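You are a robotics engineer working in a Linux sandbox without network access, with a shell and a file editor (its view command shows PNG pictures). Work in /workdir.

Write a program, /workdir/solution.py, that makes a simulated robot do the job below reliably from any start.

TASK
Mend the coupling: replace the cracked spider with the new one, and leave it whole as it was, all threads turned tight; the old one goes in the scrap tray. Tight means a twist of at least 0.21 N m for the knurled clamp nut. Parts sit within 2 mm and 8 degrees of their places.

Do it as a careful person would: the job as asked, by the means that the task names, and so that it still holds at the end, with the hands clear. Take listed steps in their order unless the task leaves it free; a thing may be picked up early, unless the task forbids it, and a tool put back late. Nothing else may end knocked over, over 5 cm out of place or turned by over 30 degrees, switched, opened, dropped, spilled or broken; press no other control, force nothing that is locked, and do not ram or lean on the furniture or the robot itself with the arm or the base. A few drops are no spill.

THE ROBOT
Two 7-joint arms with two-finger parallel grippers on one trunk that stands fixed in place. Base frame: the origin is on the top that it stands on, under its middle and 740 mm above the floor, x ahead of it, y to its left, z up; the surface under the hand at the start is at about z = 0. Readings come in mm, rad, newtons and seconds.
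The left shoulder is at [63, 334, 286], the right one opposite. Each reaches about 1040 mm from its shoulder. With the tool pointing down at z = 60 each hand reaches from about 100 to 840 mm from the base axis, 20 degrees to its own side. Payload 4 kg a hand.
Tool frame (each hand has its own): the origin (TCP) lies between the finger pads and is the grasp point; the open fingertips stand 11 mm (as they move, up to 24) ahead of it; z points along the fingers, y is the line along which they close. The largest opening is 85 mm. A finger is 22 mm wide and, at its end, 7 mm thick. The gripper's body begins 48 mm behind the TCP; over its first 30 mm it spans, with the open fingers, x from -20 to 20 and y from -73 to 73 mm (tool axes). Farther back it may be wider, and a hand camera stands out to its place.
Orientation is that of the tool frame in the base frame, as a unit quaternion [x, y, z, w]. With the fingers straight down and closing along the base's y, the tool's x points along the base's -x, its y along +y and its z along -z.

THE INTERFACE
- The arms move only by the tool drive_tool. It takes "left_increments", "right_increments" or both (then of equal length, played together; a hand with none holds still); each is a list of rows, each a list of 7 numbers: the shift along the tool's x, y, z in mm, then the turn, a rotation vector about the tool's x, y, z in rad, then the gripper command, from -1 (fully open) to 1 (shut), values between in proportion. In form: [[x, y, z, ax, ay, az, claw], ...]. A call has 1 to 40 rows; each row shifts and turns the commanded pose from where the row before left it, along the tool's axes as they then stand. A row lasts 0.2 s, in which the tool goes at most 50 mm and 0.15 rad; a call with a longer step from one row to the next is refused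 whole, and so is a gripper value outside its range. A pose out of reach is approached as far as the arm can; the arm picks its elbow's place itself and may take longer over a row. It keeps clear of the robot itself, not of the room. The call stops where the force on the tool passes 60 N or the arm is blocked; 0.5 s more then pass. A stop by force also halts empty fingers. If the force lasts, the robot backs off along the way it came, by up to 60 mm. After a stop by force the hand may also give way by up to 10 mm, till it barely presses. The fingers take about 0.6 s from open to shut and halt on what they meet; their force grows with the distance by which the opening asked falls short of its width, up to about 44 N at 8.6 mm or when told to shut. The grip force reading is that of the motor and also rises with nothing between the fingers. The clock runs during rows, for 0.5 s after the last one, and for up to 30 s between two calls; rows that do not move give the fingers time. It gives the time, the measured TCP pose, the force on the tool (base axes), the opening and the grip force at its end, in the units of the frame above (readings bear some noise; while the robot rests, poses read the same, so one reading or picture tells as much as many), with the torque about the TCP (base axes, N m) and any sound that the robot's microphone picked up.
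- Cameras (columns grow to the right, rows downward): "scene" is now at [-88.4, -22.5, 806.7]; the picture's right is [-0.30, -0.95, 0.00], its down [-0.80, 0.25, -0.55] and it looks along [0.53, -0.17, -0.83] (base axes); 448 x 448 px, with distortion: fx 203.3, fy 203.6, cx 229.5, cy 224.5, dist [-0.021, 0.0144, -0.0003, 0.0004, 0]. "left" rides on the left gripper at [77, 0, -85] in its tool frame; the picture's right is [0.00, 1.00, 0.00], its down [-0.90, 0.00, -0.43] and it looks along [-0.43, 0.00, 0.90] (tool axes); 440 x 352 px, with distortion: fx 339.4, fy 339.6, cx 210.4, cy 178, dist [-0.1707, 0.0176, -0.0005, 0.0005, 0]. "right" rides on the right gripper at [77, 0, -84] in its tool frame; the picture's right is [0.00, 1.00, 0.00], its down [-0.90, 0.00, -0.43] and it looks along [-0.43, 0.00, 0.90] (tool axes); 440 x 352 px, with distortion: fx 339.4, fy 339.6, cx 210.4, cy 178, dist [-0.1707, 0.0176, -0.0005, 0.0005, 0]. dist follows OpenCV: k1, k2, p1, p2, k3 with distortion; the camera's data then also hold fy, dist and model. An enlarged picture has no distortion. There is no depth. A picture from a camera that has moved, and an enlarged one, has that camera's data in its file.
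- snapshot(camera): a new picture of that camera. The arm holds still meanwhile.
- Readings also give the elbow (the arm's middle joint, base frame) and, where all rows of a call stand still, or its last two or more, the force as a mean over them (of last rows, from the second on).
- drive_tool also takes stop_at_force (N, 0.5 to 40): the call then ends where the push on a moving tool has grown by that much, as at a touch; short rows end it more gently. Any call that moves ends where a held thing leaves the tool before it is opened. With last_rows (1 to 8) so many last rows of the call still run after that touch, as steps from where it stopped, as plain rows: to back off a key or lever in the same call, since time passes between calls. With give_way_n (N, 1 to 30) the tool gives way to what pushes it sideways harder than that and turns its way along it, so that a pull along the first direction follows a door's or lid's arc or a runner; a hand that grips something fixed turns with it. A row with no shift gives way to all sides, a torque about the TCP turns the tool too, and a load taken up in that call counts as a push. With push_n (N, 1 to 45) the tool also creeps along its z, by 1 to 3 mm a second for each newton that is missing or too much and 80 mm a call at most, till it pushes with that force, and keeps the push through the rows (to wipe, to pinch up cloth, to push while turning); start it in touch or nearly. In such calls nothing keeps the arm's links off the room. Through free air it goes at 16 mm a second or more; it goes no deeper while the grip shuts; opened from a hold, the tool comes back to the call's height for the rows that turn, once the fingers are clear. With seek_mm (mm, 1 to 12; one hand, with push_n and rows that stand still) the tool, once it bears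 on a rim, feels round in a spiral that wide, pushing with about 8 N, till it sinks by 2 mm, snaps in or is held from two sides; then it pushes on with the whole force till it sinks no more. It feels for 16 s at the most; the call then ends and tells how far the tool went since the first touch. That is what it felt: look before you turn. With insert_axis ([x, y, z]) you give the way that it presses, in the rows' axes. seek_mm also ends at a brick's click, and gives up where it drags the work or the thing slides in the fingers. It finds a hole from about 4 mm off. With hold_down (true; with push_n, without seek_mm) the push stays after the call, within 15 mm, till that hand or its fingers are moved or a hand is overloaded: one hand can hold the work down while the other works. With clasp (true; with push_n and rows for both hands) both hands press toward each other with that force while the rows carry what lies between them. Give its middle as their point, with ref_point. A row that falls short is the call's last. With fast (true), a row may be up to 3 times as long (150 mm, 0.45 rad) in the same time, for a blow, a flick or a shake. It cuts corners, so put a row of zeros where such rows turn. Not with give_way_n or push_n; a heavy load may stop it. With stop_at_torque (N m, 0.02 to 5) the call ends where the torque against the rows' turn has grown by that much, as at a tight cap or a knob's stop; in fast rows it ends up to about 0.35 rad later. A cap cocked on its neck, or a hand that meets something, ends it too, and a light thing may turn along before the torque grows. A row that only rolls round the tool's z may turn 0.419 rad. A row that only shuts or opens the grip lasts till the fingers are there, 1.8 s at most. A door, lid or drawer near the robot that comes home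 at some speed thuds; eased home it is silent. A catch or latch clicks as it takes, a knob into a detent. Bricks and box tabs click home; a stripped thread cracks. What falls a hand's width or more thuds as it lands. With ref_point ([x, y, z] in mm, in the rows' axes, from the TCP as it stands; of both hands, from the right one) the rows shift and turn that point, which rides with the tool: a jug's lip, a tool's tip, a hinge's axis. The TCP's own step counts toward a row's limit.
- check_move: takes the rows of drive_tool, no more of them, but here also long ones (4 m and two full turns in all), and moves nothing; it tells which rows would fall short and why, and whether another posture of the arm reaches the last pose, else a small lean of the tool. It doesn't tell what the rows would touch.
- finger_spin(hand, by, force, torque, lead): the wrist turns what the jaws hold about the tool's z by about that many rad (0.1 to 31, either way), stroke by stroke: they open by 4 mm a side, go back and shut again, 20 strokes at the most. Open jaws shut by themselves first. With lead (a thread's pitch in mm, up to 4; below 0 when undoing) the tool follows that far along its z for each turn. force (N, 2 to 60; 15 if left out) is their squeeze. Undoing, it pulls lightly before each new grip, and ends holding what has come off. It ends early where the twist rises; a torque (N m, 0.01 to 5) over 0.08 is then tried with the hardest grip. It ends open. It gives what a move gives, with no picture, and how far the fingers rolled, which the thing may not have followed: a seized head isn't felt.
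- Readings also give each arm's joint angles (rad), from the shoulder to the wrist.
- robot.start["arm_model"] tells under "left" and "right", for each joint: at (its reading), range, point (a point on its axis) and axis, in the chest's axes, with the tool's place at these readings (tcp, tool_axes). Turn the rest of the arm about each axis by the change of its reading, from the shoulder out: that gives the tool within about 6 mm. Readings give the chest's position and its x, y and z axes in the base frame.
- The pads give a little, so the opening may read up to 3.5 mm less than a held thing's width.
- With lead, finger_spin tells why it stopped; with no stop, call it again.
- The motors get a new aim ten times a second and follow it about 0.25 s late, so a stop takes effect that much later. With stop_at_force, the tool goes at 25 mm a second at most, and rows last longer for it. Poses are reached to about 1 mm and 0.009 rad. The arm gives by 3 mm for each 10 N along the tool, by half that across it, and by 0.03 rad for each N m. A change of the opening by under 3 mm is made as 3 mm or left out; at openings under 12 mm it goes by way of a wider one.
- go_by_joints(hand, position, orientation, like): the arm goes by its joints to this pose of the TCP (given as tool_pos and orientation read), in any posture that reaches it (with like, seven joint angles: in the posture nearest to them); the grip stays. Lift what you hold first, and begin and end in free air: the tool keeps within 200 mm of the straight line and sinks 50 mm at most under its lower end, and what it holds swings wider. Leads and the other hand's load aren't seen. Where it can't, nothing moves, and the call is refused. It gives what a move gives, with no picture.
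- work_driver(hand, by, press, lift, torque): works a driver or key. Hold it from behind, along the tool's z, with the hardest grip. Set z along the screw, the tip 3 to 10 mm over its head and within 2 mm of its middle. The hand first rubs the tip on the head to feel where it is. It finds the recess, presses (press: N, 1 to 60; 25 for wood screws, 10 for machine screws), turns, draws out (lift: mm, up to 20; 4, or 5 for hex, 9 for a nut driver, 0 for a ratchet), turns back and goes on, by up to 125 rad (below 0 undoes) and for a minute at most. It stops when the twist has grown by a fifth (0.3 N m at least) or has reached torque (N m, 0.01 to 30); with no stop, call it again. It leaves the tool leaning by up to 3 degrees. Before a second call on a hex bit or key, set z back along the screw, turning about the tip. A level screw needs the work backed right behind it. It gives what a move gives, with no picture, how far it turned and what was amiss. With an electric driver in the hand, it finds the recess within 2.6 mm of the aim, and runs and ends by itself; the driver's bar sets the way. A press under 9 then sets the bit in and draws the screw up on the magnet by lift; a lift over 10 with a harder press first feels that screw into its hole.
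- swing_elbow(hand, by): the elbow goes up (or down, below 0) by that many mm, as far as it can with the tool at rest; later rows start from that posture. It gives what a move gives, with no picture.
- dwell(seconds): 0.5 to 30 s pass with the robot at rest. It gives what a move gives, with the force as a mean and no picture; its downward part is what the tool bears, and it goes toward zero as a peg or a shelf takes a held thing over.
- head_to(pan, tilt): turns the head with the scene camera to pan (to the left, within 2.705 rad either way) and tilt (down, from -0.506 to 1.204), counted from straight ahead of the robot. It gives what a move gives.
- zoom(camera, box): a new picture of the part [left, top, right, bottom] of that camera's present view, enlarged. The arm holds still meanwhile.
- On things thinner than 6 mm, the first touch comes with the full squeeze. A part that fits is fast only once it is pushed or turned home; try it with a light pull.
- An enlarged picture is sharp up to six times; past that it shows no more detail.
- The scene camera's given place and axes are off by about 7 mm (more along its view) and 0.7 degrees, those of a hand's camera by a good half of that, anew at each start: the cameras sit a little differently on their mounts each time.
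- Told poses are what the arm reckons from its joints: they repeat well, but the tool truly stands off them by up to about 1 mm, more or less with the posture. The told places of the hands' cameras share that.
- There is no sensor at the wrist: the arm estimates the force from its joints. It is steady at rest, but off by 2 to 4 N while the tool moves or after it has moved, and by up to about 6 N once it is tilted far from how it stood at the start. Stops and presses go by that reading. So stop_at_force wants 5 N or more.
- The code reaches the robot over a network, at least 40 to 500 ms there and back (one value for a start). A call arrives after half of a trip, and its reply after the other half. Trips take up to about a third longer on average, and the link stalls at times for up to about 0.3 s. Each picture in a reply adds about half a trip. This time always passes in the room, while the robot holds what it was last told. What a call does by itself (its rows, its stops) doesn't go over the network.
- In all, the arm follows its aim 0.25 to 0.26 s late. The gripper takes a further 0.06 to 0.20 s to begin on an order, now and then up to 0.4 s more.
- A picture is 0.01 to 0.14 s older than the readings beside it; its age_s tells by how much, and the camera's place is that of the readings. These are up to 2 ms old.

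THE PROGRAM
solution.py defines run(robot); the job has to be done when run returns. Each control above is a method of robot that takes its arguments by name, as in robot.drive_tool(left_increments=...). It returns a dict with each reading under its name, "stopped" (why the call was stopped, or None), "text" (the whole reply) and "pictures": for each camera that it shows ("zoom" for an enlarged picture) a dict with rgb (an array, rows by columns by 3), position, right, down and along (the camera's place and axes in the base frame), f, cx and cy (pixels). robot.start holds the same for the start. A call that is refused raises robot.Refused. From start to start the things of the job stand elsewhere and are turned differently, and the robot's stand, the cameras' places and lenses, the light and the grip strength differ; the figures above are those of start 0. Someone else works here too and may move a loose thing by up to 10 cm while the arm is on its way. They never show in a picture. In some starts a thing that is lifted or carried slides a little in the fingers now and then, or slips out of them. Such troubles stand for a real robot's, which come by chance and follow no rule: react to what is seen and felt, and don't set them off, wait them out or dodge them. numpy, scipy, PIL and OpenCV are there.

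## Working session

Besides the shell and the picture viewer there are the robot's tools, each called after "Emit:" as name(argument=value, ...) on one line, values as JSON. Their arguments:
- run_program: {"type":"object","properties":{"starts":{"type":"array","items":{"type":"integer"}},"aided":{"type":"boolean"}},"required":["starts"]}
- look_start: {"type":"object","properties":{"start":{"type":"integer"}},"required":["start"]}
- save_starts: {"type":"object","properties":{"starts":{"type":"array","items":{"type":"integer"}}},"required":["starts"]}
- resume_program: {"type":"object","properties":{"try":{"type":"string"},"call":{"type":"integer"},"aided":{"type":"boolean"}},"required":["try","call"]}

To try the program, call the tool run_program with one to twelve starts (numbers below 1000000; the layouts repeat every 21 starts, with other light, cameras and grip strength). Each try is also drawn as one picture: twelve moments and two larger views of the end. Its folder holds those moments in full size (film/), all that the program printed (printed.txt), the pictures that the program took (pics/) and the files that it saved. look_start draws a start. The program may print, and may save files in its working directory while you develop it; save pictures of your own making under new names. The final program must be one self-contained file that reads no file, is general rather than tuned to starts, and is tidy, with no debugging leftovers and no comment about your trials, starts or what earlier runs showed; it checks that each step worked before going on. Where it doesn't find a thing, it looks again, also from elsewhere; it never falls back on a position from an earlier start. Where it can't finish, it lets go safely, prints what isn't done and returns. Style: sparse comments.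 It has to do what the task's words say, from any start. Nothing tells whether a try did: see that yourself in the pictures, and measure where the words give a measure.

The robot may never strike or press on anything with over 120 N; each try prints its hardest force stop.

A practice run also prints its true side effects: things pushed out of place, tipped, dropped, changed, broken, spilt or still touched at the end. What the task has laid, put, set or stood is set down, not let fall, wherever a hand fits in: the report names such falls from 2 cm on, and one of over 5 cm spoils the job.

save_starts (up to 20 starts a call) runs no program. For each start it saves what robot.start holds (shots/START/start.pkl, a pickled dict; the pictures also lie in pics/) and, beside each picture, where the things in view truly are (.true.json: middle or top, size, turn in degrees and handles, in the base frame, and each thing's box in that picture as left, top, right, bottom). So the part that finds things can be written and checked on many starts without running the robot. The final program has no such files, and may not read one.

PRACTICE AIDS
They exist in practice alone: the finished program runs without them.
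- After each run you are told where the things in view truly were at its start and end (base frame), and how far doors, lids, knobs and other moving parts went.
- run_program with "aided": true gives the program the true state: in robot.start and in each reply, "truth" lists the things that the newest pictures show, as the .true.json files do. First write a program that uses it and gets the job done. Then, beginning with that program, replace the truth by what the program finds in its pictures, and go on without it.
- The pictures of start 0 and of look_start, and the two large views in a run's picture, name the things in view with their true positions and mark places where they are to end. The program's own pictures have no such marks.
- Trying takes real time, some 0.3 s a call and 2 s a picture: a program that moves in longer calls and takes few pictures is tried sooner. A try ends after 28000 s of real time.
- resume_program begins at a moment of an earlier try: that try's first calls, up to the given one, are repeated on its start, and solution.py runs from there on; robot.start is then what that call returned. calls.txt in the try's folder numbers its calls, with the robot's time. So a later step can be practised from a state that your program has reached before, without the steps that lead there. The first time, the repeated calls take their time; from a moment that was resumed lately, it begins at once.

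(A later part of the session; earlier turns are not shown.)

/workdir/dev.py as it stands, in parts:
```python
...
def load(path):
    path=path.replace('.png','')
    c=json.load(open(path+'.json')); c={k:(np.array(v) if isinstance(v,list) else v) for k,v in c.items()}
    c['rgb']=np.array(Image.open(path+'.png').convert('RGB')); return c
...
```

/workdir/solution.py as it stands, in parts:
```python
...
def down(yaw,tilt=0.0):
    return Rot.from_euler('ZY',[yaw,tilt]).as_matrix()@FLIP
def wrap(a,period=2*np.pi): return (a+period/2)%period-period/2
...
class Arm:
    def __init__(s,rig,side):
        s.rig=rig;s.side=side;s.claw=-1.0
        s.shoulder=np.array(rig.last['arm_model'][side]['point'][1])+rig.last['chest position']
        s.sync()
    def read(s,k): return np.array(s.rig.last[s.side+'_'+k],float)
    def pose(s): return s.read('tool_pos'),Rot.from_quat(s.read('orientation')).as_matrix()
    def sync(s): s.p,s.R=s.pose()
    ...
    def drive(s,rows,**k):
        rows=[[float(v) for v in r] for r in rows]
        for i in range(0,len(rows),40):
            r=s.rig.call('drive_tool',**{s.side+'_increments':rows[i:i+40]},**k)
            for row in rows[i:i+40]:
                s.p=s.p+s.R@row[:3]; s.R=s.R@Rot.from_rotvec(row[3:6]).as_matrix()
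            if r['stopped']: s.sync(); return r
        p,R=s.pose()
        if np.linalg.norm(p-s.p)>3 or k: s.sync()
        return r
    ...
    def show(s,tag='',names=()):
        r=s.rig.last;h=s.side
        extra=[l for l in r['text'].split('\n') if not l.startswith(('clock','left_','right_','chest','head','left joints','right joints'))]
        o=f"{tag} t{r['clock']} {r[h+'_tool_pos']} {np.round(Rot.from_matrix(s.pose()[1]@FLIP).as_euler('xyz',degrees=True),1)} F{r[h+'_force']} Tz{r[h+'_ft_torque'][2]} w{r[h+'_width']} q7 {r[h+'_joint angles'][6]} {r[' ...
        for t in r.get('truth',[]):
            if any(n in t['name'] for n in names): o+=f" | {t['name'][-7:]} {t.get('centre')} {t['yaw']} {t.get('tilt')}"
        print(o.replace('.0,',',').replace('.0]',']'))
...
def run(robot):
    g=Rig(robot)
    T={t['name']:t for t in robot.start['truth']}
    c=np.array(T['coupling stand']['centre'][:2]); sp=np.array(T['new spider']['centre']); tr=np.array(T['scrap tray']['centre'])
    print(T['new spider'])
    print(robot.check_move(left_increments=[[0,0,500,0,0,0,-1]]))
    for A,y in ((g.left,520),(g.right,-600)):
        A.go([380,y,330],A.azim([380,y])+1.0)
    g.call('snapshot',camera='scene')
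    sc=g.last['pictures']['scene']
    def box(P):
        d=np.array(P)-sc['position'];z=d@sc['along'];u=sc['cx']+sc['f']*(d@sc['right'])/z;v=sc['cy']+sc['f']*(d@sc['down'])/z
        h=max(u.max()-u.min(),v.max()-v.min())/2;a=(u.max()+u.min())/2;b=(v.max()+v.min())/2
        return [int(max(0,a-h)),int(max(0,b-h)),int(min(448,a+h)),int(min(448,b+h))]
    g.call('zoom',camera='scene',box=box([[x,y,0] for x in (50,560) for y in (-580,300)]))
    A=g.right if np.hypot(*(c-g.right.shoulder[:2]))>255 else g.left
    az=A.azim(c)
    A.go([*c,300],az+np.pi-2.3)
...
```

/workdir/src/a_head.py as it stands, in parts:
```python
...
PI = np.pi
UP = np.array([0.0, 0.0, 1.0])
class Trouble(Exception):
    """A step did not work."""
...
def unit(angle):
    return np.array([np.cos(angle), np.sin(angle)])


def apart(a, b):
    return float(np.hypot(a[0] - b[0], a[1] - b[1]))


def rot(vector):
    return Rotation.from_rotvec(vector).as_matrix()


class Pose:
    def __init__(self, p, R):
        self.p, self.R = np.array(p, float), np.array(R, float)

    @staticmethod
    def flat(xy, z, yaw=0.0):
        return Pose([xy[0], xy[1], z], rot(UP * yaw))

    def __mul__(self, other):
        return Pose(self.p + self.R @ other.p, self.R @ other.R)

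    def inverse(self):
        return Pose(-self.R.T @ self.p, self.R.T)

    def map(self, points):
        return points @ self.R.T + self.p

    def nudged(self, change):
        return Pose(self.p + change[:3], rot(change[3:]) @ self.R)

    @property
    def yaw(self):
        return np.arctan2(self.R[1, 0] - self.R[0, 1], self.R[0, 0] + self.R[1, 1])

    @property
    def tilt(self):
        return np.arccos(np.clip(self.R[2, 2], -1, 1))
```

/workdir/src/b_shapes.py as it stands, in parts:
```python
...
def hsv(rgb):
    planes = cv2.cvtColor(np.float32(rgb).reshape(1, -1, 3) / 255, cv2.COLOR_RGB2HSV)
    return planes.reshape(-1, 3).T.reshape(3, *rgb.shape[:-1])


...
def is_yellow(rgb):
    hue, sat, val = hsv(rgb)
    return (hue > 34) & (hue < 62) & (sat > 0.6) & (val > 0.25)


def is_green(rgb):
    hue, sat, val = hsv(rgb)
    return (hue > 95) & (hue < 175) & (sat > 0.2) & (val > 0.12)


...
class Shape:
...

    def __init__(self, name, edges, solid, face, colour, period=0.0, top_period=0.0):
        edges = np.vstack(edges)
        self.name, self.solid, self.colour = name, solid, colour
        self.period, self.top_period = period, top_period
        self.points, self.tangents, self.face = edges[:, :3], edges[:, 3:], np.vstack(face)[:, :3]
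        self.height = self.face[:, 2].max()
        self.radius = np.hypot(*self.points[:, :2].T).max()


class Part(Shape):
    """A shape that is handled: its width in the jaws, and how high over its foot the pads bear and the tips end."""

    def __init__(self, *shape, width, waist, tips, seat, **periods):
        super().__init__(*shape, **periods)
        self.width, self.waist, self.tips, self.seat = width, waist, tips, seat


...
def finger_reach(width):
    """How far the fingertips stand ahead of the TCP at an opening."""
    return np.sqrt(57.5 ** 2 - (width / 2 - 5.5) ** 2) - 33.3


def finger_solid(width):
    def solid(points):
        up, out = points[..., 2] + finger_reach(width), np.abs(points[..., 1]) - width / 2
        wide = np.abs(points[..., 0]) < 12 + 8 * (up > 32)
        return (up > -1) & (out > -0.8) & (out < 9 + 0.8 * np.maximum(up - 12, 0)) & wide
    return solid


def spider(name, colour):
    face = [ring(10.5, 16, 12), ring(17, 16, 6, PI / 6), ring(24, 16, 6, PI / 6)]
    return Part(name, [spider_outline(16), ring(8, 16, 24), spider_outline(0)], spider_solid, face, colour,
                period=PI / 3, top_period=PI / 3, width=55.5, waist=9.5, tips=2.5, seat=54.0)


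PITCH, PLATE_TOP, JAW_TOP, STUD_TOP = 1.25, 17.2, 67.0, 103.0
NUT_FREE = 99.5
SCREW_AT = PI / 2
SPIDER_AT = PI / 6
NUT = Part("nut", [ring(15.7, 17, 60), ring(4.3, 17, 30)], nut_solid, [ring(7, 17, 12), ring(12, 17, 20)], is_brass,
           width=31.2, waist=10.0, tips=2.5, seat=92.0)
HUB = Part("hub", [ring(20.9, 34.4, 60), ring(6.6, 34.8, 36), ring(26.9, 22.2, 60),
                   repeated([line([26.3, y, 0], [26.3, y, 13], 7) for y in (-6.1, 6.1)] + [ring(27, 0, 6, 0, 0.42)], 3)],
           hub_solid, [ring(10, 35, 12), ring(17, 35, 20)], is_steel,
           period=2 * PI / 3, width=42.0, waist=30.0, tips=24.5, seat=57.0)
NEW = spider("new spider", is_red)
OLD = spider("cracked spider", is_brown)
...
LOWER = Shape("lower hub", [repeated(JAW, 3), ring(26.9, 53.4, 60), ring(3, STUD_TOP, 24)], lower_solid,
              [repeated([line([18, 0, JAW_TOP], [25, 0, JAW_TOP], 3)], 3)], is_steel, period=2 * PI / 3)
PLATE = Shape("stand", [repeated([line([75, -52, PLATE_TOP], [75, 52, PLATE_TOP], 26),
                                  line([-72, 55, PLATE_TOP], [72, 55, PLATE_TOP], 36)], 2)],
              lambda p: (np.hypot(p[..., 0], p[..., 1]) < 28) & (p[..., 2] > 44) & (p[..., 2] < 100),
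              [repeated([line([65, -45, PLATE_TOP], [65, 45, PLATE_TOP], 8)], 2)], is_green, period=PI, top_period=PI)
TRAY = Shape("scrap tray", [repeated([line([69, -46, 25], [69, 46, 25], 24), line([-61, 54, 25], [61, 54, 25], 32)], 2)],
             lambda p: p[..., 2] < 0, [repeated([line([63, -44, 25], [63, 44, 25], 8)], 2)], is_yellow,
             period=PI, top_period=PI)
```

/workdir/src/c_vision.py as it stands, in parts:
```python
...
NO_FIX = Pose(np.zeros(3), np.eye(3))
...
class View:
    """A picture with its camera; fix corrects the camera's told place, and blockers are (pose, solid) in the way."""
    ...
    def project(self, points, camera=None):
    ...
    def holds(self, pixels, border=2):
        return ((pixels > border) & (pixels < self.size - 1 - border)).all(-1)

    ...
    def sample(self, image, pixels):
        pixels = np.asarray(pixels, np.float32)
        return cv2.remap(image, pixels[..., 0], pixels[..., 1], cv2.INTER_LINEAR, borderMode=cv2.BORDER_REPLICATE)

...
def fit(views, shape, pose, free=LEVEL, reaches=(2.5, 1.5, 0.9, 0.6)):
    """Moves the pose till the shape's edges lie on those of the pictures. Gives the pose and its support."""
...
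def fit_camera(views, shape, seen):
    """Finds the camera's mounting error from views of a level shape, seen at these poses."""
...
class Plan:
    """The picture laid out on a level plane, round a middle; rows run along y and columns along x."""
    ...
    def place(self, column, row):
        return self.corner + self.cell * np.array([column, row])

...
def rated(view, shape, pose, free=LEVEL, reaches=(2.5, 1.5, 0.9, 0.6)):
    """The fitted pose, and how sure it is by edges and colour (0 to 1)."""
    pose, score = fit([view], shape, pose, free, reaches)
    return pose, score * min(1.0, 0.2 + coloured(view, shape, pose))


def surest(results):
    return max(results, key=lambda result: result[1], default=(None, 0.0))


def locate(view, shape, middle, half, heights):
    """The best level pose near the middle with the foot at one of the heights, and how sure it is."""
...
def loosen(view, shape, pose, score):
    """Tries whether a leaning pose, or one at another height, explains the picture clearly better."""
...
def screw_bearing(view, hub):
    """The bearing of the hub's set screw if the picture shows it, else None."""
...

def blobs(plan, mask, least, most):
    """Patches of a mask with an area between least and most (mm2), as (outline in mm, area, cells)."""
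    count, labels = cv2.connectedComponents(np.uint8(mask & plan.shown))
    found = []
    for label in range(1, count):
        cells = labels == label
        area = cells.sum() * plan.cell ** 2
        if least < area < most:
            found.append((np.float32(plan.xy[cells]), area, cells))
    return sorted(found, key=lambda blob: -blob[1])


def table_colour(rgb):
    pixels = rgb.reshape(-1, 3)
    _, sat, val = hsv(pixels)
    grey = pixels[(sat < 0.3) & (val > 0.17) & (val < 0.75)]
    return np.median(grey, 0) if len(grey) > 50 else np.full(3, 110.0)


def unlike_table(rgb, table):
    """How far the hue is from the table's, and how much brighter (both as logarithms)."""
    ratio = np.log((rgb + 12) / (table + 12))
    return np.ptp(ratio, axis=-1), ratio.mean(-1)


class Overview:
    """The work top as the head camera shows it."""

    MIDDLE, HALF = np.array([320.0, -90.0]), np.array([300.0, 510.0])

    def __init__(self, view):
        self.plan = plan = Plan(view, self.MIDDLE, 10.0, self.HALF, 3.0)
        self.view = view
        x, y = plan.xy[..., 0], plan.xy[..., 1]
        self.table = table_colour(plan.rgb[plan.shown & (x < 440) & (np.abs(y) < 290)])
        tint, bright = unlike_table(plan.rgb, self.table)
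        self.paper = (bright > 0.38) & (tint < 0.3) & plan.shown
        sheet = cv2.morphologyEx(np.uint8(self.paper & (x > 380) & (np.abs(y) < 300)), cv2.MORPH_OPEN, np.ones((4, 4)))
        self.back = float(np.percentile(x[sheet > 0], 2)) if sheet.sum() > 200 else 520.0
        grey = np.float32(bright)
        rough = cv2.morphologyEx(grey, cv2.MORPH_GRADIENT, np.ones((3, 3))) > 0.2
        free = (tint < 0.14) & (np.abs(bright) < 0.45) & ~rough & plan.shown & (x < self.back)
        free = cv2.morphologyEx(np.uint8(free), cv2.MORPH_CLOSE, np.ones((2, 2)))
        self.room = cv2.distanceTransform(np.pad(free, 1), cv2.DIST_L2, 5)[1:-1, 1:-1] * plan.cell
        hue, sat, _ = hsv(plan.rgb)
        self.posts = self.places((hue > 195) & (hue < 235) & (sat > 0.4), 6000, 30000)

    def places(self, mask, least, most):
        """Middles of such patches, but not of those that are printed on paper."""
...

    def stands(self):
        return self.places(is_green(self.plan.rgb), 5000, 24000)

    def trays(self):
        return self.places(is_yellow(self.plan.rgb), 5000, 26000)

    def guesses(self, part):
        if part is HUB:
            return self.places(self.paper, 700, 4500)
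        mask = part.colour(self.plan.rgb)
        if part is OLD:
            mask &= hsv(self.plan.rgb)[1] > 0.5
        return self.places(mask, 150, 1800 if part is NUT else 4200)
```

View /tmp/m.png

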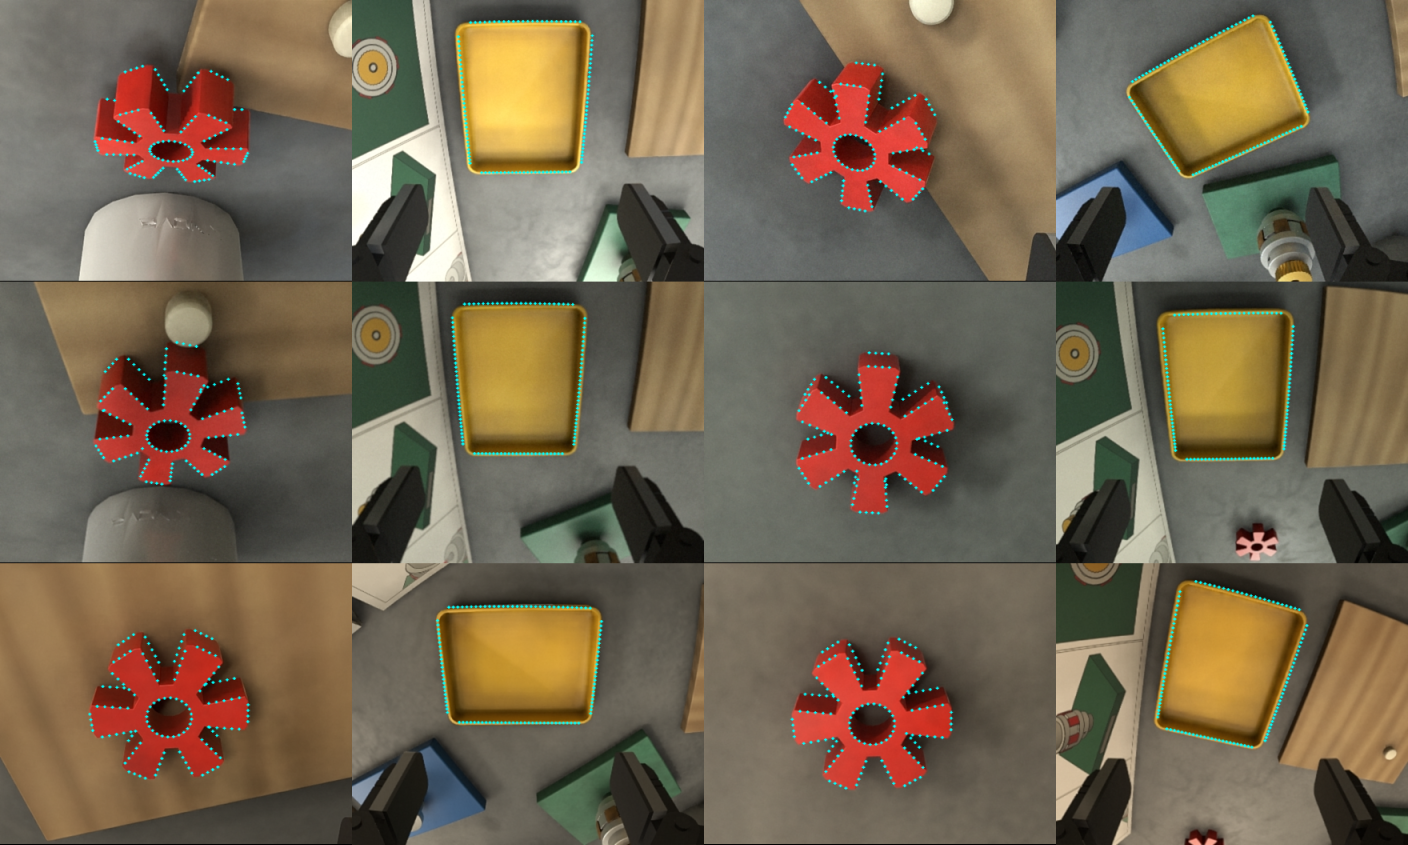

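```bash
cd /workdir && sed -i 's/line(\[69, -46, 25\], \[69, 46, 25\], 24), line(\[-61, 54, 25\], \[61, 54, 25\], 32)/line([70, -46, 24], [70, 46, 24], 24), line([-61, 55, 24], [61, 55, 24], 32)/; s/line(\[63, -44, 25\], \[63, 44, 25\], 8)/line([63, -44, 24], [63, 44, 24], 8)/' src/b_shapes.py
python3 - <<'E'
s=open('/workdir/src/a_head.py').read()
s=s.replace('''    @property
    def yaw(self):''','''    def raised(self, height):
        return Pose(self.p + UP * height, self.R)

    def turned(self, angle):
        return Pose(self.p, rot(UP * angle) @ self.R)

    def change_to(self, other):
        return np.r_[other.p - self.p, rotvec(other.R @ self.R.T)]

    @property
    def yaw(self):''')
s=s.replace('''class Pose:''','''def rotvec(matrix):
    return Rotation.from_matrix(matrix).as_rotvec()


class Pose:''')
open('/workdir/src/a_head.py','w').write(s)
E
cat > src/d_motion.py <<'E'


# ---------------------------------------------------------------- moving

FLIP = np.diag([-1.0, 1.0, -1.0])
OPEN, TRAVEL, WRIST = 85.0, 165.0, 310.0
ROLLS = (0.6, 5.65)


def shares(length, step, angle=0.0):
    """How far along a move each row ends; the first and the last row go half as far."""
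    count = int(max(1, np.ceil(length / step), np.ceil(angle / 0.13)))
    return np.r_[np.arange(count) + 0.5, count] / count


def straight(start, end, step=35.0):
    change = start.change_to(end)
    return [start.nudged(u * change) for u in shares(np.linalg.norm(change[:3]), step, np.linalg.norm(change[3:]))]


class Rig:
    """The robot and its newest readings."""

    def __init__(self, robot):
        self.robot, self.readings = robot, dict(robot.start)

    def call(self, name, **arguments):
        try:
            reply = getattr(self.robot, name)(**arguments)
        except self.robot.Refused as refusal:
            raise Trouble(f"{name} was refused: {refusal}") from refusal
        self.readings.update(reply)
        return reply


class Arm:
    """Its poses are those of the tool, flipped so that z points up the fingers and the camera lies toward -x."""

    def __init__(self, rig, side):
        self.rig, self.side = rig, side
        start = rig.readings
        self.shoulder = np.add(start["arm_model"][side]["point"][1], start["chest position"])
        self.lens = View(start["pictures"][side])
        self.mount = self.pose.inverse() * self.lens.told
        self.aim, self.opening = self.pose, OPEN
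        self.fix, self.held, self.grip = NO_FIX, None, None

    def read(self, name):
        return np.array(self.rig.readings[f"{self.side}_{name}"], float)

    @property
    def pose(self):
        return Pose(self.read("tool_pos"), Rotation.from_quat(self.read("orientation")).as_matrix() @ FLIP)

    @property
    def width(self):
        return float(self.read("width"))

    def bearing(self, point):
        return np.arctan2(point[1] - self.shoulder[1], point[0] - self.shoulder[0])

    def roll(self, pose):
        """The hand's yaw against the arm's bearing; at pi the camera is on the far side."""
        return (pose.yaw - self.bearing(pose.p)) % (2 * PI)

    def over(self, point, z, roll):
        return Pose.flat(point, z, self.bearing(point) + roll)

    def reaches(self, pose, spare=0.0):
        wrist = pose.p + WRIST * pose.R[:, 2]
        far = np.linalg.norm(wrist - self.shoulder)
        rolls = self.roll(pose), (pose.yaw - self.bearing(wrist)) % (2 * PI)
        return 265 < far < 700 and all(ROLLS[0] + spare <= roll <= ROLLS[1] - spare for roll in rolls)

    def drive(self, path, **options):
        """Runs through the poses, one to a row. Gives why it was stopped, if it was."""
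        stopped = None
        while path and not stopped:
            rows = []
            for pose in path[:40]:
                step, self.aim = self.aim.inverse() * pose, pose
                row = np.r_[FLIP @ step.p, FLIP @ rotvec(step.R), 1 - 2 * self.opening / OPEN]
                rows.append(np.round(row, 6).tolist())
            stopped = self.rig.call("drive_tool", **{f"{self.side}_increments": rows}, **options)["stopped"]
            path = path[40:]
        if stopped:
            self.aim = self.pose
        if self.held and self.width < self.held.width - 12:
            part, self.held = self.held, None
            raise Trouble(f"the {part.name} slipped out of the fingers")
        return stopped

    def move(self, path):
        """A move through free air."""
        stopped = self.drive(path)
        miss = self.aim.change_to(self.pose)
        if stopped or np.linalg.norm(miss[:3]) > 5 or np.linalg.norm(miss[3:]) > 0.06:
            self.aim = self.pose
            raise Trouble(f"the {self.side} arm did not get where it should")
        self.aim = self.aim.nudged(0.5 * miss)

    def line(self, goal, step=35.0):
        self.move(straight(self.aim, goal, step))

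    def polar(self, pose):
        bearing, roll = self.bearing(pose.p), self.roll(pose)
        lean = rotvec(rot(-UP * bearing) @ pose.R @ rot(-UP * roll))
        return np.r_[apart(pose.p, self.shoulder), bearing, pose.p[2], roll, lean]

    def travel(self, goal):
        """Up, round the shoulder above everything on the work top, and down."""
        def pose_at(radius, bearing, z, roll, *lean):
            xy = self.shoulder[:2] + radius * unit(bearing)
            return Pose([*xy, z], rot(UP * bearing) @ rot(lean) @ rot(UP * roll))

        level = max(self.aim.p[2], goal.p[2], TRAVEL)
        up, over = self.aim.raised(level - self.aim.p[2]), goal.raised(level - goal.p[2])
        start, end = self.polar(up), self.polar(over)
        change = end - start
        length = np.hypot(change[0], change[1] * max(start[0], end[0]))
        angle = np.hypot(change[1] + change[3], np.linalg.norm(change[4:]) + abs(change[1]) * max(up.tilt, over.tilt))
        across = [pose_at(*(start + u * change)) for u in shares(length, 35.0, angle)]
        self.move(straight(self.aim, up) + across + straight(over, goal))

    def feel(self, goal, step=2.0, force=7.0):
        """A straight move that ends at a touch. Tells whether there was one."""
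        return bool(self.drive(straight(self.aim, goal, step), stop_at_force=force))

    def spin(self, angle, step=0.38, **options):
        """Rolls about the fingers' own axis, anticlockwise from above."""
        count = int(np.ceil(abs(angle) / step))
        return self.drive([self.aim * Pose.flat((0, 0), 0, angle * (k + 1) / count) for k in range(count)], **options)

    def jaws(self, opening):
        self.held = None
        opening = min(opening, OPEN)
        if opening != self.opening:
            self.opening = opening
            self.drive([self.aim])

    def take(self, part):
        self.jaws(0.0)
        if abs(self.width - part.width) > 3.5:
            self.jaws(part.width + 18)
            raise Trouble(f"the fingers missed the {part.name}")
        self.held = part

    def photo(self, point, half=None):
        """A picture, enlarged to half mm each way from a point if that is given."""
        blockers = [(self.pose, finger_solid(self.width))]
        if half is None:
            return View(self.rig.call("snapshot", camera=self.side)["pictures"][self.side], self.fix, blockers)
        camera = self.pose * self.mount * self.fix
        size = self.lens.size
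        reach = np.minimum(size / size[1] * self.lens.f[0] * half / np.linalg.norm(point - camera.p), size / 2)
        middle = np.clip(self.lens.project(point, camera), reach, size - reach)
        box = [int(v) for v in np.r_[middle - reach, middle + reach]]
        return View(self.rig.call("zoom", camera=self.side, box=box)["pictures"]["zoom"], self.fix, blockers)
E
cat > build.py <<'E'
import glob,sys
src=''.join(open(f).read() for f in sorted(glob.glob('/workdir/src/[a-z]_*.py')))
if len(sys.argv)>1:
    resume=sys.argv[2:4] if len(sys.argv)>3 else None
    src+=f'\n\n_RESUME={resume!r}\n'+open('/workdir/harness.py').read()
    if len(sys.argv)>4: src+=open(sys.argv[4]).read()
open('/workdir/solution.py','w').write(src)
compile(src,'solution.py','exec'); print(len(src.split('\n')),'lines')
E
cat > harness.py <<'E'
import pickle as _pickle, traceback as _tb, gzip as _gzip
_run = run
class _Rec:
    def __init__(s, robot):
        s.robot, s.Refused, s.start, s.old = robot, robot.Refused, robot.start, []
        if _RESUME:
            log = _pickle.load(_gzip.open(f'/workdir/runs/{_RESUME[0]}/rec.pkl.gz'))
            s.start, s.old = log[0][2], log[1:int(_RESUME[1]) + 1]
        s.log = [('start', {}, s.start)]
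    def __getattr__(s, name):
        def call(**k):
            if s.old:
                was, k0, r = s.old.pop(0)
                assert was == name, (len(s.log), was, name)
                k = k0
            else:
                r = getattr(s.robot, name)(**k)
            s.log.append((name, k, r))
            return r
        return call
def run(robot):
    rec = _Rec(robot)
    try:
        _run(rec)
    except Exception:
        print(_tb.format_exc()[-700:])
    finally:
        _pickle.dump(rec.log, _gzip.open('rec.pkl.gz', 'wb', compresslevel=1))
        print('calls', len(rec.log) - 1, 'clock', rec.log[-1][2].get('clock'))
E
```

```text
(no output)
```

```bash
cd /workdir && python3 - <<'E'
s=open('src/c_vision.py').read()
s=s.replace('''def blobs(plan''','''def refine(view, shape, guess, slack=12.0):
    """The pose of a part that lies about at the guess, and how sure it is."""
    pose, score = rated(view, shape, guess)
    if score < shape.sure + 0.1:
        pose, score = surest([(pose, score), locate(view, shape, guess.p, slack, [guess.p[2]])])
    if score < shape.sure + 0.2:
        pose, score = loosen(view, shape, pose, score)
    bearing = screw_bearing(view, pose) if shape is HUB else None
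    if bearing is not None:
        return pose.turned(bearing - SCREW_AT - pose.yaw), score
    if shape.period:
        pose = pose * Pose.flat((0, 0), 0, shape.period * np.round((guess.yaw - pose.yaw) / shape.period))
    return pose, score


def blobs(plan''')
s=s.replace('''        self.plan = plan = Plan(view, self.MIDDLE, 10.0, self.HALF, 3.0)
        self.view = view
''','''        self.plan = plan = Plan(view, self.MIDDLE, 10.0, self.HALF, 3.0)
''')
s=s.replace('''    def stands(self):
        return self.places(is_green(self.plan.rgb), 5000, 24000)

    def trays(self):
        return self.places(is_yellow(self.plan.rgb), 5000, 26000)

    def guesses(self, part):
        if part is HUB:
            return self.places(self.paper, 700, 4500)
        mask = part.colour(self.plan.rgb)
        if part is OLD:
            mask &= hsv(self.plan.rgb)[1] > 0.5
        return self.places(mask, 150, 1800 if part is NUT else 4200)
''','''    def guesses(self, shape):
        mask = self.paper if shape is HUB else shape.colour(self.plan.rgb)
        if shape is OLD:
            mask &= hsv(self.plan.rgb)[1] > 0.5
        return self.places(mask, *self.AREAS[shape])

    def room_at(self, points):
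        cells = np.round((points[..., :2] - self.plan.corner) / self.plan.cell).astype(int)
        cells = np.clip(cells, 0, np.array(self.room.shape[::-1]) - 1)
        return self.room[cells[..., 1], cells[..., 0]]
''')
s=s.replace('''    MIDDLE, HALF = np.array([320.0, -90.0]), np.array([300.0, 510.0])
''','''    MIDDLE, HALF = np.array([320.0, -90.0]), np.array([300.0, 510.0])
    AREAS = {PLATE: (5000, 24000), TRAY: (5000, 26000), HUB: (700, 4500), NUT: (150, 1800),
             NEW: (150, 4200), OLD: (150, 4200)}
''')
s=s.replace('''class Overview:''','''def footing(view, part, tips):
    """The share of the fingertips' places where something stands higher than what the part lies on."""
    pixels = view.project(tips)
    rgb = view.sample(view.rgb, pixels[None])[0]
    tint, bright = unlike_table(rgb, table_colour(view.rgb))
    hue, sat, _ = hsv(rgb)
    wood = (hue > 15) & (hue < 42) & (sat > 0.2) & (sat < 0.68)
    clear = (tint < 0.2) & (bright < 0.35) | part.colour(rgb) | wood & (tips[:, 2] > 13) | is_yellow(rgb) & (part is OLD)
    return float(np.mean(~clear & view.holds(pixels)))


class Overview:''')
open('src/c_vision.py','w').write(s)
s=open('src/b_shapes.py').read()
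s=s.replace("def __init__(self, name, edges, solid, face, colour, period=0.0, top_period=0.0):","def __init__(self, name, edges, solid, face, colour, sure=0.5, period=0.0, top_period=0.0):")
s=s.replace("self.period, self.top_period = period, top_period","self.sure, self.period, self.top_period = sure, period, top_period")
s=s.replace("*shape, width, waist, tips, seat, **periods):\n        super().__init__(*shape, **periods)\n        self.width, self.waist, self.tips, self.seat = width, waist, tips, seat","*shape, width, tips, seat, **traits):\n        super().__init__(*shape, **traits)\n        self.width, self.tips, self.seat = width, tips, seat")
s=s.replace("and how high over its foot the pads bear and the tips end.","how high over its foot the tips end, its seat's height.")
s=s.replace(" waist=9.5,","").replace(" waist=10.0,","").replace(" waist=30.0,","")
s=s.replace("period=2 * PI / 3, width=42.0","sure=0.35, period=2 * PI / 3, width=42.0")
s=s.replace("is_steel, period=2 * PI / 3)","is_steel, sure=0.3, period=2 * PI / 3)")
s=s.replace("is_yellow,\n             period=PI","is_yellow,\n             sure=0.35, period=PI")
open('src/b_shapes.py','w').write(s)
E
cat > src/e_job.py <<'E'


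# ---------------------------------------------------------------- the work top

BODY = [((0, 0), 70), ((60, 330), 50), ((60, -330), 50)]
ARM_TURNS = np.arange(6) * PI / 3
ANY_TURNS = np.arange(24) * PI / 12
LEANS = [0.0] + [way * lean for lean in (0.2, 0.35, 0.5, 0.62) for way in (-1, 1)]
SPARE = 18.0


def hand_balls(opening):
    """Balls (x, y, z, radius) that stand for the hand; the first four are the corners of the fingertips."""
    half, tip = opening / 2, 4 - finger_reach(opening)
    pairs = [(8, half + 4, tip, 4), (-8, half + 4, tip, 4), (0, half + 14, 22, 12), (0, half + 16, 62, 20)]
    return np.array([(x, side * y, z, r) for x, y, z, r in pairs for side in (-1, 1)] + [(0, 0, 100, 48), (-77, 0, 95, 30)])


def grip_on(part, turn=0.0, lean=0.0):
    """The hand's pose in the frame of the part that it holds."""
    tip = Pose([-8.7 * np.sin(lean), 0, part.tips + 11 * abs(np.sin(lean))], rot([0, lean, 0]))
    return Pose.flat((0, 0), 0, turn) * tip * Pose.flat((0, 0), finger_reach(part.width))


class Bench:
    """Knows where things are, and finds them again."""

    def __init__(self, robot):
        self.rig = Rig(robot)
        self.arms = [Arm(self.rig, "right"), Arm(self.rig, "left")]
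        self.stack = [OLD, HUB, NUT]
        self.stand, self.hub_turn = None, PI / 3
        self.known, self.hints, self.taken = {}, {}, []
        self.head_error = np.zeros(3)
        self.top = None

    def overview(self, picture=None):
        view = View(picture or self.rig.call("snapshot", camera="scene")["pictures"]["scene"])
        view.camera = Pose(view.told.p + self.head_error, view.told.R)
        return Overview(view)

    def seat(self, shape):
        if shape is LOWER:
            return self.stand
        return self.stand * Pose.flat((0, 0), shape.seat, self.hub_turn if shape is HUB else SPIDER_AT)

    def clearance(self, hand, opening, at_stand=False, but=None):
        """How far the hand stays from the tall things on the work top."""
        balls = hand_balls(opening)
        points = hand.map(balls[:, :3])
        things = [(xy, radius, 400) for xy, radius in BODY] + [(xy, 45, 82) for xy in self.top.posts]
        things += [(pose.p, shape.radius, pose.p[2] + shape.height) for shape, pose in self.known.items()
                   if shape not in (but, TRAY, *self.stack)]
        if not at_stand:
            things.append((self.stand.p, 28, 110))
        gaps = [np.maximum(np.hypot(*(points[:, :2] - xy[:2]).T) - radius, points[:, 2] - top) for xy, radius, top in things]
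        gaps.append(0.9 * (self.top.back + 0.5 * points[:, 2] - points[:, 0]))
        return float((np.min(gaps, 0) - balls[:, 3]).min())

    def strain(self, arm, hand, opening, **scope):
        """What speaks against a pose of the hand."""
        if not (arm.reaches(hand, 0.15) and arm.reaches(hand.raised(TRAVEL - hand.p[2]))):
            return np.inf
        gap = self.clearance(hand, opening, **scope)
        rolling = abs(arm.roll(hand) - arm.roll(arm.aim))
        return np.inf if gap < 0 else 2 * max(0, 25 - gap) + 30 * hand.tilt + 1.5 * rolling

    def arm_for(self, point, z):
        def ease(arm):
            hand = arm.over(point, z, PI)
            return arm.reaches(hand.raised(-8)) and arm.reaches(hand.raised(TRAVEL - z)), arm.side == "right"
        return max(self.arms, key=ease)

    @property
    def fitter(self):
        return self.arm_for(self.stand.p, OLD.seat + 22)

    def park(self, arm):
        rest = arm.shoulder[:2] + (320, np.sign(arm.shoulder[1]) * 170)
        if apart(arm.aim.p, rest) > 120 or arm.aim.p[2] < 280:
            arm.travel(arm.over(rest, 330, np.clip(arm.roll(arm.aim), *ROLLS)))

    def use(self, arm):
        for other in self.arms:
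            if other is not arm:
                self.park(other)
        if arm.fix is NO_FIX:
            self.calibrate(arm)

    def face(self, arm, point, z, back=0.0):
        """Brings the hand over a point, leaning it if the point is close to the arm's base."""
        options = []
        for roll in np.r_[arm.roll(arm.aim), np.arange(0.8, 5.6, 0.39)]:
            for lean in (0.0, 0.15, 0.3, 0.45, 0.6):
                hand = arm.over(point, z, roll) * Pose.flat((back, 0), 0)
                hand = hand.nudged(np.r_[0, 0, 0, lean * unit(arm.bearing(point) + PI / 2), 0])
                options.append((self.strain(arm, hand, arm.opening, at_stand=True) + 60 * lean, hand))
        cost, hand = min(options, key=lambda option: option[0])
        if cost == np.inf:
            raise Trouble("a thing lies out of reach")
        arm.travel(hand)

    def calibrate(self, arm):
        """Finds how the hand's camera really sits, from views of the coupling's top from all sides."""
        shape = self.stack[-1] if self.stack else LOWER
        for first in (0.85, 1.25, 0.65):
            guess, views, seen = self.seat(shape), [], []
            low = next((z for z in (150, 180, 210) if arm.reaches(arm.over(guess.p, z, PI))), 240)
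            for z, roll in [(low, first + 1.45 * k) for k in range(4)] + [(low + 80, first + 3.6)]:
                arm.travel(arm.over(guess.p, z, roll))
                view = arm.photo(guess.p + UP * shape.height, 40)
                pose, score = locate(view, shape, guess.p, 20, [guess.p[2]])
                if score > 0.6 * shape.sure:
                    views.append(view)
                    seen.append(pose)
            if len(views) >= 4:
                fix, pose, score = fit_camera(views, shape, seen)
                if score > shape.sure:
                    arm.fix, self.stand = fix, Pose.flat(pose.p, 0, self.stand.yaw)
                    return views
            self.find_stand(arm)
        raise Trouble("the coupling cannot be seen well")

    def guesses(self, shape):
        """Where to look for a thing: where it was last, where the head camera shows it, and then everywhere."""
        if shape in self.hints:
            yield self.hints[shape]
        for arm in self.arms:
            self.park(arm)
        yield from self.overview().guesses(shape)
        for y in (-150, 60, -380, 250):
            for x in (360, 200):
                yield np.array([x, y])

    def search(self, shape, heights, arm=None):
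        """Yields the places where a wide view from the hand shows such a thing, with the arm that saw it."""
        for guess in self.guesses(shape):
            looker = arm or self.arm_for(guess, 260)
            if shape is not PLATE:
                self.use(looker)
            if not looker.held:
                looker.jaws(OPEN)
            self.face(looker, guess, 260, back=0 if looker.held else -20)
            view = looker.photo(guess)
            if looker.held:
                view.blockers.append((looker.pose * looker.grip, looker.held.solid))
            pose, score = locate(view, shape, guess, 135, heights)
            if score > shape.sure * (0.4 if isinstance(shape, Part) else 1):
                yield looker, pose

    def find_stand(self, arm):
        self.hints[PLATE] = self.stand.p
        for _, plate in self.search(PLATE, [0], arm):
            self.stand = Pose.flat(plate.p, 0, self.stand.yaw + wrap(plate.yaw - self.stand.yaw, PI))
            return
        raise Trouble("the coupling's stand is not to be seen")

    def find_tray(self, arm):
        for _, self.known[TRAY] in self.search(TRAY, [0], arm):
            self.hints[TRAY] = self.known[TRAY].p
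            return
        raise Trouble("the scrap tray is not to be seen")

    def find(self, part):
        for arm, pose in self.search(part, [0, 12]):
            self.known[part] = pose
            self.face(arm, pose.p, 150)
            view = self.sight(arm, part)
            if part in self.known:
                return view
        raise Trouble(f"the {part.name} is not to be seen")

    def sight(self, arm, part):
        """Measures a loose part where it should be, or forgets that place."""
        guess = self.known.pop(part)
        view = arm.photo(guess.p + UP * part.height / 2, 50)
        pose, score = refine(view, part, guess)
        self.hints[part] = guess.p
        if score > part.sure:
            self.known[part] = pose
        return view

    def sight_stand(self, arm):
        """Measures the stand and its top part. If they are no longer there, it finds them and tells so."""
        top = self.stack[-1] if self.stack else LOWER
        view = arm.photo(self.stand.p + UP * (self.seat(top).p[2] + top.height), 42)
        if arm.held:
            view.blockers.append((arm.pose * arm.grip, arm.held.solid))
        pose, score = refine(view, top, self.seat(top))
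        if score < top.sure or apart(pose.p, self.stand.p) > 5:
            self.find_stand(arm)
            return False
        if top in (OLD, NEW):
            view.blockers.append((pose, top.solid))
            lower, score = rated(view, LOWER, self.stand)
            self.stand = lower if score > LOWER.sure else self.stand
        else:
            self.stand = pose if top is LOWER else Pose.flat(pose.p, 0, self.stand.yaw)
        if top is not LOWER:
            self.known[top] = pose
        return True

    def sight_grip(self, arm):
        """Measures how the part sits in the fingers."""
        part, guess = arm.held, arm.pose * arm.grip
        pose, score = refine(arm.photo(guess.p + UP * part.height / 2, part.radius + 8), part, guess, 8.0)
        if score > 0.7 * part.sure:
            arm.grip = arm.pose.inverse() * pose

    def survey(self):
        picture = self.rig.call("snapshot", camera="scene")["pictures"]["scene"]
        self.top = self.overview(picture)
        stands = self.top.guesses(PLATE)
        self.stand = Pose.flat(stands[0] if stands else (300, -100), 0)
        arm = self.fitter
        self.park(self.arms[arm is self.arms[0]])
        self.find_stand(arm)
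        if stands and apart(stands[0], self.stand.p) < 35:
            self.head_error[:2] = self.stand.p[:2] - stands[0]
            self.top = self.overview(picture)
        for shape in (TRAY, NEW):
            for guess in self.top.guesses(shape)[:1]:
                self.hints[shape] = guess
        views = self.calibrate(arm)
        plate, score = rated(arm.photo(self.stand.p), PLATE, self.stand)
        yaw = plate.yaw if score > PLATE.sure else self.stand.yaw
        for view in views:
            view.blockers.append((self.seat(NUT), NUT.solid))
        hubs = [fit(views, HUB, Pose.flat(self.stand.p, HUB.seat, yaw + turn), [0, 1]) for turn in (0, PI / 3)]
        hub = surest(hubs)[0]
        screws = [bearing for view in views if (bearing := screw_bearing(view, hub)) is not None]
        sixths = [wrap(bearing - SCREW_AT - yaw) / (PI / 3) for bearing in screws]
        sixth = int(round(min(sixths + [(hub.yaw - yaw) / (PI / 3) + 0.2], key=lambda s: abs(wrap(s, 1)))))
        flip = 0 if sixth % 2 else PI
        self.stand, self.hub_turn = Pose.flat(self.stand.p, 0, yaw + flip), sixth * PI / 3 - flip


# ---------------------------------------------------------------- the job


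class Job(Bench):
    def best_grasp(self, part, taker, view, failed):
        pose, mounted = self.known[part], part in self.stack
        opening, options = part.width + SPARE, []
        spider = part in (OLD, NEW)
        floor = pose.p[2] if pose.tilt < 0.1 else 0.0
        for turn in ARM_TURNS + PI / 2 if spider else ANY_TURNS:
            for lean in [0.0] if mounted else LEANS:
                grip = grip_on(part, turn, lean)
                hand = pose * grip
                tips = hand.map(hand_balls(opening)[:4, :3])
                hand = hand.raised(max(0.0, floor + 8 - tips[:, 2].min()) if pose.tilt > 0.1 else 0.0)
                cost = 25 * (lean != 0) + 60 * sum(np.abs(rotvec(hand.R.T @ other.R)).max() < 0.3 for other in failed)
                if view and not mounted and part is not HUB:
                    lane = np.array([(x, side * y, -finger_reach(opening)) for x in (-10, 0, 10) for side in (-1, 1)
                                     for y in np.linspace(part.width / 2 + 3, opening / 2 + 8, 4)])
                    cost += 250 * footing(view, part, hand.map(lane))
                if part is HUB:
                    cost += 12 * abs(wrap(SCREW_AT - turn - PI))
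                    cost += 80 * (not self.fitter.reaches(self.seat(HUB) * grip_on(HUB, turn), 0.25))
                for arm in self.arms:
                    strain = self.strain(arm, hand, opening, at_stand=mounted, but=part)
                    options.append((cost + strain + 45 * (arm is not taker), arm, hand))
        cost, arm, hand = min(options, key=lambda option: option[0])
        if cost == np.inf:
            raise Trouble(f"the {part.name} lies out of reach")
        return arm, hand

    def pick(self, part, taker):
        failed, view = [], None
        for _ in range(12):
            if part in self.stack and view is None:
                self.known[part] = self.seat(part)
            elif part not in self.known:
                view = self.find(part)
            arm, hand = self.best_grasp(part, taker, view, failed)
            change = np.abs(arm.aim.change_to(hand.raised(55)))
            if view is None or change[:3].max() > 8 or change[3:].max() > 0.2:
                self.use(arm)
                arm.jaws(part.width + SPARE)
                arm.travel(hand.raised(55))
                view = (self.sight_stand(arm) or None) if part in self.stack else self.sight(arm, part)
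                continue
            arm.line(hand.raised(part.height - part.tips + 4))
            if arm.feel(hand, step=4.0) and arm.pose.p[2] > hand.p[2] + 3:
                failed.append(hand)
                arm.line(hand.raised(55))
                view = None
                continue
            arm.take(part)
            arm.grip = hand.inverse() * self.known[part]
            self.lift(arm)
            return arm
        raise Trouble(f"the {part.name} could not be taken")

    def lift(self, arm):
        part = arm.held
        pose = self.known.pop(part, arm.pose)
        self.hints[part] = pose.p
        if part in self.stack:
            if arm.feel(arm.aim.raised(STUD_TOP + 5 - pose.p[2]), step=5.0, force=14.0):
                arm.jaws(part.width + SPARE)
                raise Trouble(f"the {part.name} does not lift off")
            self.stack.remove(part)
        else:
            arm.line(arm.aim.raised(30), 15.0)
        arm.line(arm.aim.raised(max(0.0, TRAVEL - arm.aim.p[2])))

    def fetch(self, part, taker):
        """Gets a part into that hand, square to the fingers, by way of a free spot if need be."""
        for _ in range(4):
            arm = self.pick(part, taker)
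            self.sight_grip(arm)
            if arm is taker and arm.grip.tilt < 0.15:
                return
            self.set_aside(arm, taker)
        raise Trouble(f"the {part.name} does not sit right in the fingers")

    def free_spot(self, arms):
        xy = self.top.plan.xy
        things = [(at, radius + 35) for at, radius in BODY] + [(self.stand.p, 68)] + [(at, 68) for at in self.top.posts]
        things += [(pose.p, 62 if shape is TRAY else shape.radius + 8) for shape, pose in self.known.items()]
        things += [(at, 30) for at in self.taken]
        room = np.min([self.top.room, xy[..., 0] - 60] + [np.linalg.norm(xy - at[:2], axis=2) - r for at, r in things], 0)
        merit = np.minimum(room, 62) - 0.05 * np.linalg.norm(xy - self.stand.p[:2], axis=2)
        for arm in arms:
            far = np.linalg.norm(xy - arm.shoulder[:2], axis=2)
            merit[(far < 280) | (far > 650)] -= 100
        return xy[np.unravel_index(merit.argmax(), merit.shape)]

    def set_down(self, arm, targets, cost):
        """Lowers the held part onto the easiest of these poses. Tells whether it met the ground there."""
        part = arm.held
        opening = part.width + 12

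        def total(target):
            hand = target * arm.grip.inverse()
            return self.strain(arm, hand, opening) + cost(hand, hand.map(hand_balls(opening)[:4, :3]))

        target = min(targets, key=total)
        if total(target) == np.inf:
            return False
        hand = target * arm.grip.inverse()
        arm.travel(hand.raised(40))
        self.hints[part] = target.p
        touched = arm.feel(hand.raised(6), step=5.0) or arm.feel(hand.raised(-7))
        if not touched or arm.pose.p[2] > hand.p[2] + 6:
            arm.line(hand.raised(40))
            return False
        self.known[part] = Pose.flat(target.p, target.p[2], target.yaw)
        arm.jaws(opening)
        arm.line(arm.aim.raised(60))
        return True

    def set_aside(self, arm, taker=None):
        for _ in range(5):
            spot = self.free_spot({arm, taker or arm})
            targets = [Pose.flat(spot, 0, turn) for turn in ANY_TURNS]
            if self.set_down(arm, targets, lambda _, tips: 2 * max(0, 20 - self.top.room_at(tips).min())):
                return
            self.taken.append(spot)
        raise Trouble("there is no free spot on the work top")

    def loosen_nut(self):
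        arm = self.fitter
        self.use(arm)
        arm.jaws(NUT.width + 14)
        height = grip_on(NUT).p[2]
        for _ in range(4):
            arm.travel(arm.over(self.stand.p, 150, ROLLS[0]))
            if self.sight_stand(arm):
                break
        hand = arm.over(self.stand.p, self.known[NUT].p[2] + height, ROLLS[0])
        arm.line(hand.raised(20))
        if arm.feel(hand, step=4.0):
            raise Trouble("the fingers do not get round the nut")
        for _ in range(16):
            arm.take(NUT)
            arm.drive([arm.aim.raised(1.0)])
            arm.spin(ROLLS[1] - ROLLS[0], 0.3)
            if not self.nut_holds(arm):
                arm.grip = grip_on(NUT).inverse()
                self.known[NUT] = arm.pose * arm.grip
                return arm
            arm.jaws(NUT.width + 13)
            arm.spin(ROLLS[0] - ROLLS[1])
        raise Trouble("the nut does not come off")

    def nut_holds(self, arm):
        """A light pull tells whether the nut is on its thread."""
        before = arm.pose.p[2]
        arm.drive([arm.aim.raised(2.5)])
        risen = arm.pose.p[2] - before
        if risen < 1.2:
            arm.drive([arm.aim.raised(-2.5)])
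        return risen < 1.2

    def take_nut_off(self):
        if NUT in self.stack:
            arm = self.loosen_nut()
            self.lift(arm)
            self.set_aside(arm)

    def take_hub_off(self):
        if HUB in self.stack:
            self.set_aside(self.pick(HUB, self.fitter))

    def scrap_old_spider(self):
        if OLD in self.stack and TRAY not in self.hints:
            self.find_tray(None)
        arm = self.arm_for(self.hints[TRAY], 26)
        self.fetch(OLD, arm)
        self.find_tray(arm)
        tray = self.known[TRAY]
        targets = [tray * Pose.flat((0, 0), 4, turn) for turn in ANY_TURNS]
        if not self.set_down(arm, targets, lambda hand, _: 40 * abs(np.cos(hand.yaw - tray.yaw))):
            raise Trouble("the cracked spider does not get into the tray")
        self.sight(arm, OLD)
        if OLD not in self.known:
            raise Trouble("the cracked spider is not in the tray")

    def slide_on(self, arm, turns, depth):
        """Lowers the held part over the mandrel, till its foot is at that depth."""
        part = arm.held
        hover = STUD_TOP + 9 - depth

        def hand_for(turn):
            seat = self.seat(part)
            if part is HUB and NEW in self.known:
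                seat = seat.turned(wrap(self.known[NEW].yaw - self.seat(NEW).yaw, PI / 3))
            return Pose(np.r_[seat.p[:2], depth], seat.turned(turn).R) * arm.grip.inverse()

        for _ in range(6):
            turn = min(turns, key=lambda t: self.strain(arm, hand_for(t), part.width + SPARE, at_stand=True))
            arm.travel(hand_for(turn).raised(hover) * Pose.flat((35, 0), 0))
            self.sight_grip(arm)
            if not self.sight_stand(arm):
                continue
            hand = hand_for(turn)
            self.hints[part] = self.stand.p
            arm.line(hand.raised(hover))
            arm.line(hand.raised(hover - 5))
            for twist in (0.0, 0.05, -0.05, 0.1, -0.1):
                goal = hand.turned(twist)
                arm.drive([goal.raised(arm.aim.p[2] - hand.p[2])])
                arm.feel(goal.raised(-4))
                short = arm.pose.p[2] - hand.p[2]
                if short < 2.0:
                    return
                if depth + short > 80:
                    break
                arm.drive([arm.aim.raised(2.5)])
            arm.feel(hand.raised(hover), step=5.0, force=14.0)
        raise Trouble(f"the {part.name} does not go onto the coupling")

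    def fit_part(self, part, turns):
        arm = self.fitter
        if part not in self.stack:
            self.fetch(part, arm)
            self.slide_on(arm, turns, part.seat)
            self.stack.append(part)
            arm.jaws(part.width + SPARE)
            arm.line(arm.aim.raised(150 - arm.aim.p[2]))
        self.sight_stand(arm)

    def fit_spider(self):
        self.fit_part(NEW, ARM_TURNS)

    def fit_hub(self):
        self.fit_part(HUB, [0.0])

    def twist(self, arm, count=10):
        """The mean twist over some short turns; a single reading is too unsteady."""
        readings = []
        for _ in range(count):
            arm.spin(-0.06)
            readings.append(arm.read("ft_torque")[2])
        return np.mean(readings)

    def fit_nut(self):
        arm = self.fitter
        self.fetch(NUT, arm)
        self.slide_on(arm, ANY_TURNS, NUT_FREE)
        self.stack.append(NUT)
        lowest = NUT.seat + grip_on(NUT).p[2]
        arm.drive([arm.aim.raised(-0.5)])
        for _ in range(11):
            arm.drive([arm.aim.raised(max(-1.0, lowest - arm.aim.p[2]))])
            stopped = arm.spin(ROLLS[0] - arm.roll(arm.aim), 0.3, stop_at_torque=0.25)
            arm.jaws(NUT.width + 13)
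            arm.photo(self.stand.p + UP * 100, 36)
            arm.spin(ROLLS[1] - arm.roll(arm.aim))
            arm.photo(self.stand.p + UP * 100, 36)
            arm.take(NUT)
        self.twist(arm, 16)
        arm.jaws(NUT.width + 13)
        self.twist(arm, 16)
        arm.line(arm.aim.raised(35))
        self.sight_stand(arm)

    def work(self):
        for step in (self.survey, self.take_nut_off, self.take_hub_off, self.scrap_old_spider, self.fit_spider,
                     self.fit_hub, self.fit_nut):
            step()
        for arm in self.arms:
            self.park(arm)


def run(robot):
    Job(robot).work()
E
python3 build.py dev && python3 -m pyflakes solution.py 2>/dev/null | head
```

```text
1287 lines
```

Emit:
run_program(starts=[0], aided=true)

```text
start 0: the program ran to its end; ended at 516 s after 301 calls; force stops 0; side effects: none; picture: runs/009_start0/film.png
truly, at the start (base frame, mm): coupling stand middle [248.0, -153.0, 52.0], turned -133.0 degrees; new spider middle [193.0, -332.0, 20.0], turned 23.0 degrees; upper coupling hub middle [248.0, -153.0, 74.0], turned -73.0 degrees; knurled clamp nut middle [248.0, -153.0, 100.0], turned -133.0 degrees; scrap top [440.0, -365.0, 4.0], turned -90.0 degrees; scrap tray middle [440.0, -365.0, 13.0], turned -90.0 degrees; limiter leaflet middle [609.0, 185.0, 133.0], turned -90.0 degrees; coupling leaflet middle [609.0, -285.0, 133.0], turned -90.0 degrees; limiter stand middle [320.0, 60.0, 40.0], turned -90.0 degrees; parts board middle [247.0, -378.0, 10.0], turned -117.0 degrees; pressure plate middle [425.0, 220.0, 27.0], turned -55.0 degrees; plate sprocket middle [335.0, 220.0, 27.0], turned -90.0 degrees
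truly, at the end (base frame, mm): coupling stand middle [248.0, -153.0, 52.0], turned -133.0 degrees; new spider middle [247.0, -153.0, 62.0], turned 48.0 degrees; upper coupling hub middle [248.0, -153.0, 74.0], turned -72.0 degrees; knurled clamp nut middle [248.0, -153.0, 100.0], turned -79.0 degrees; cracked spider middle [440.0, -365.0, 12.0], turned -180.0 degrees; scrap top [440.0, -365.0, 4.0], turned -90.0 degrees; scrap tray middle [440.0, -365.0, 13.0], turned -90.0 degrees; friction lining middle [335.0, 310.0, 26.0], turned -90.0 degrees; knurled adjusting nut middle [425.0, 310.0, 20.0], turned -90.0 degrees; parts board middle [247.0, -378.0, 10.0], turned -117.0 degrees; wooden mallet middle [530.0, 485.0, 30.0], turned -2.0 degrees; lid middle [650.0, 710.0, 153.0], turned -78.0 degrees; bronze centre bush middle [245.0, 310.0, 27.0], turned -90.0 degrees; coupling leaflet middle [609.0, -285.0, 133.0], turned -90.0 degrees; parts board middle [335.0, 265.0, 14.0], turned -90.0 degrees; pressure plate middle [425.0, 220.0, 27.0], turned -55.0 degrees
calls 301 clock 515.4
```

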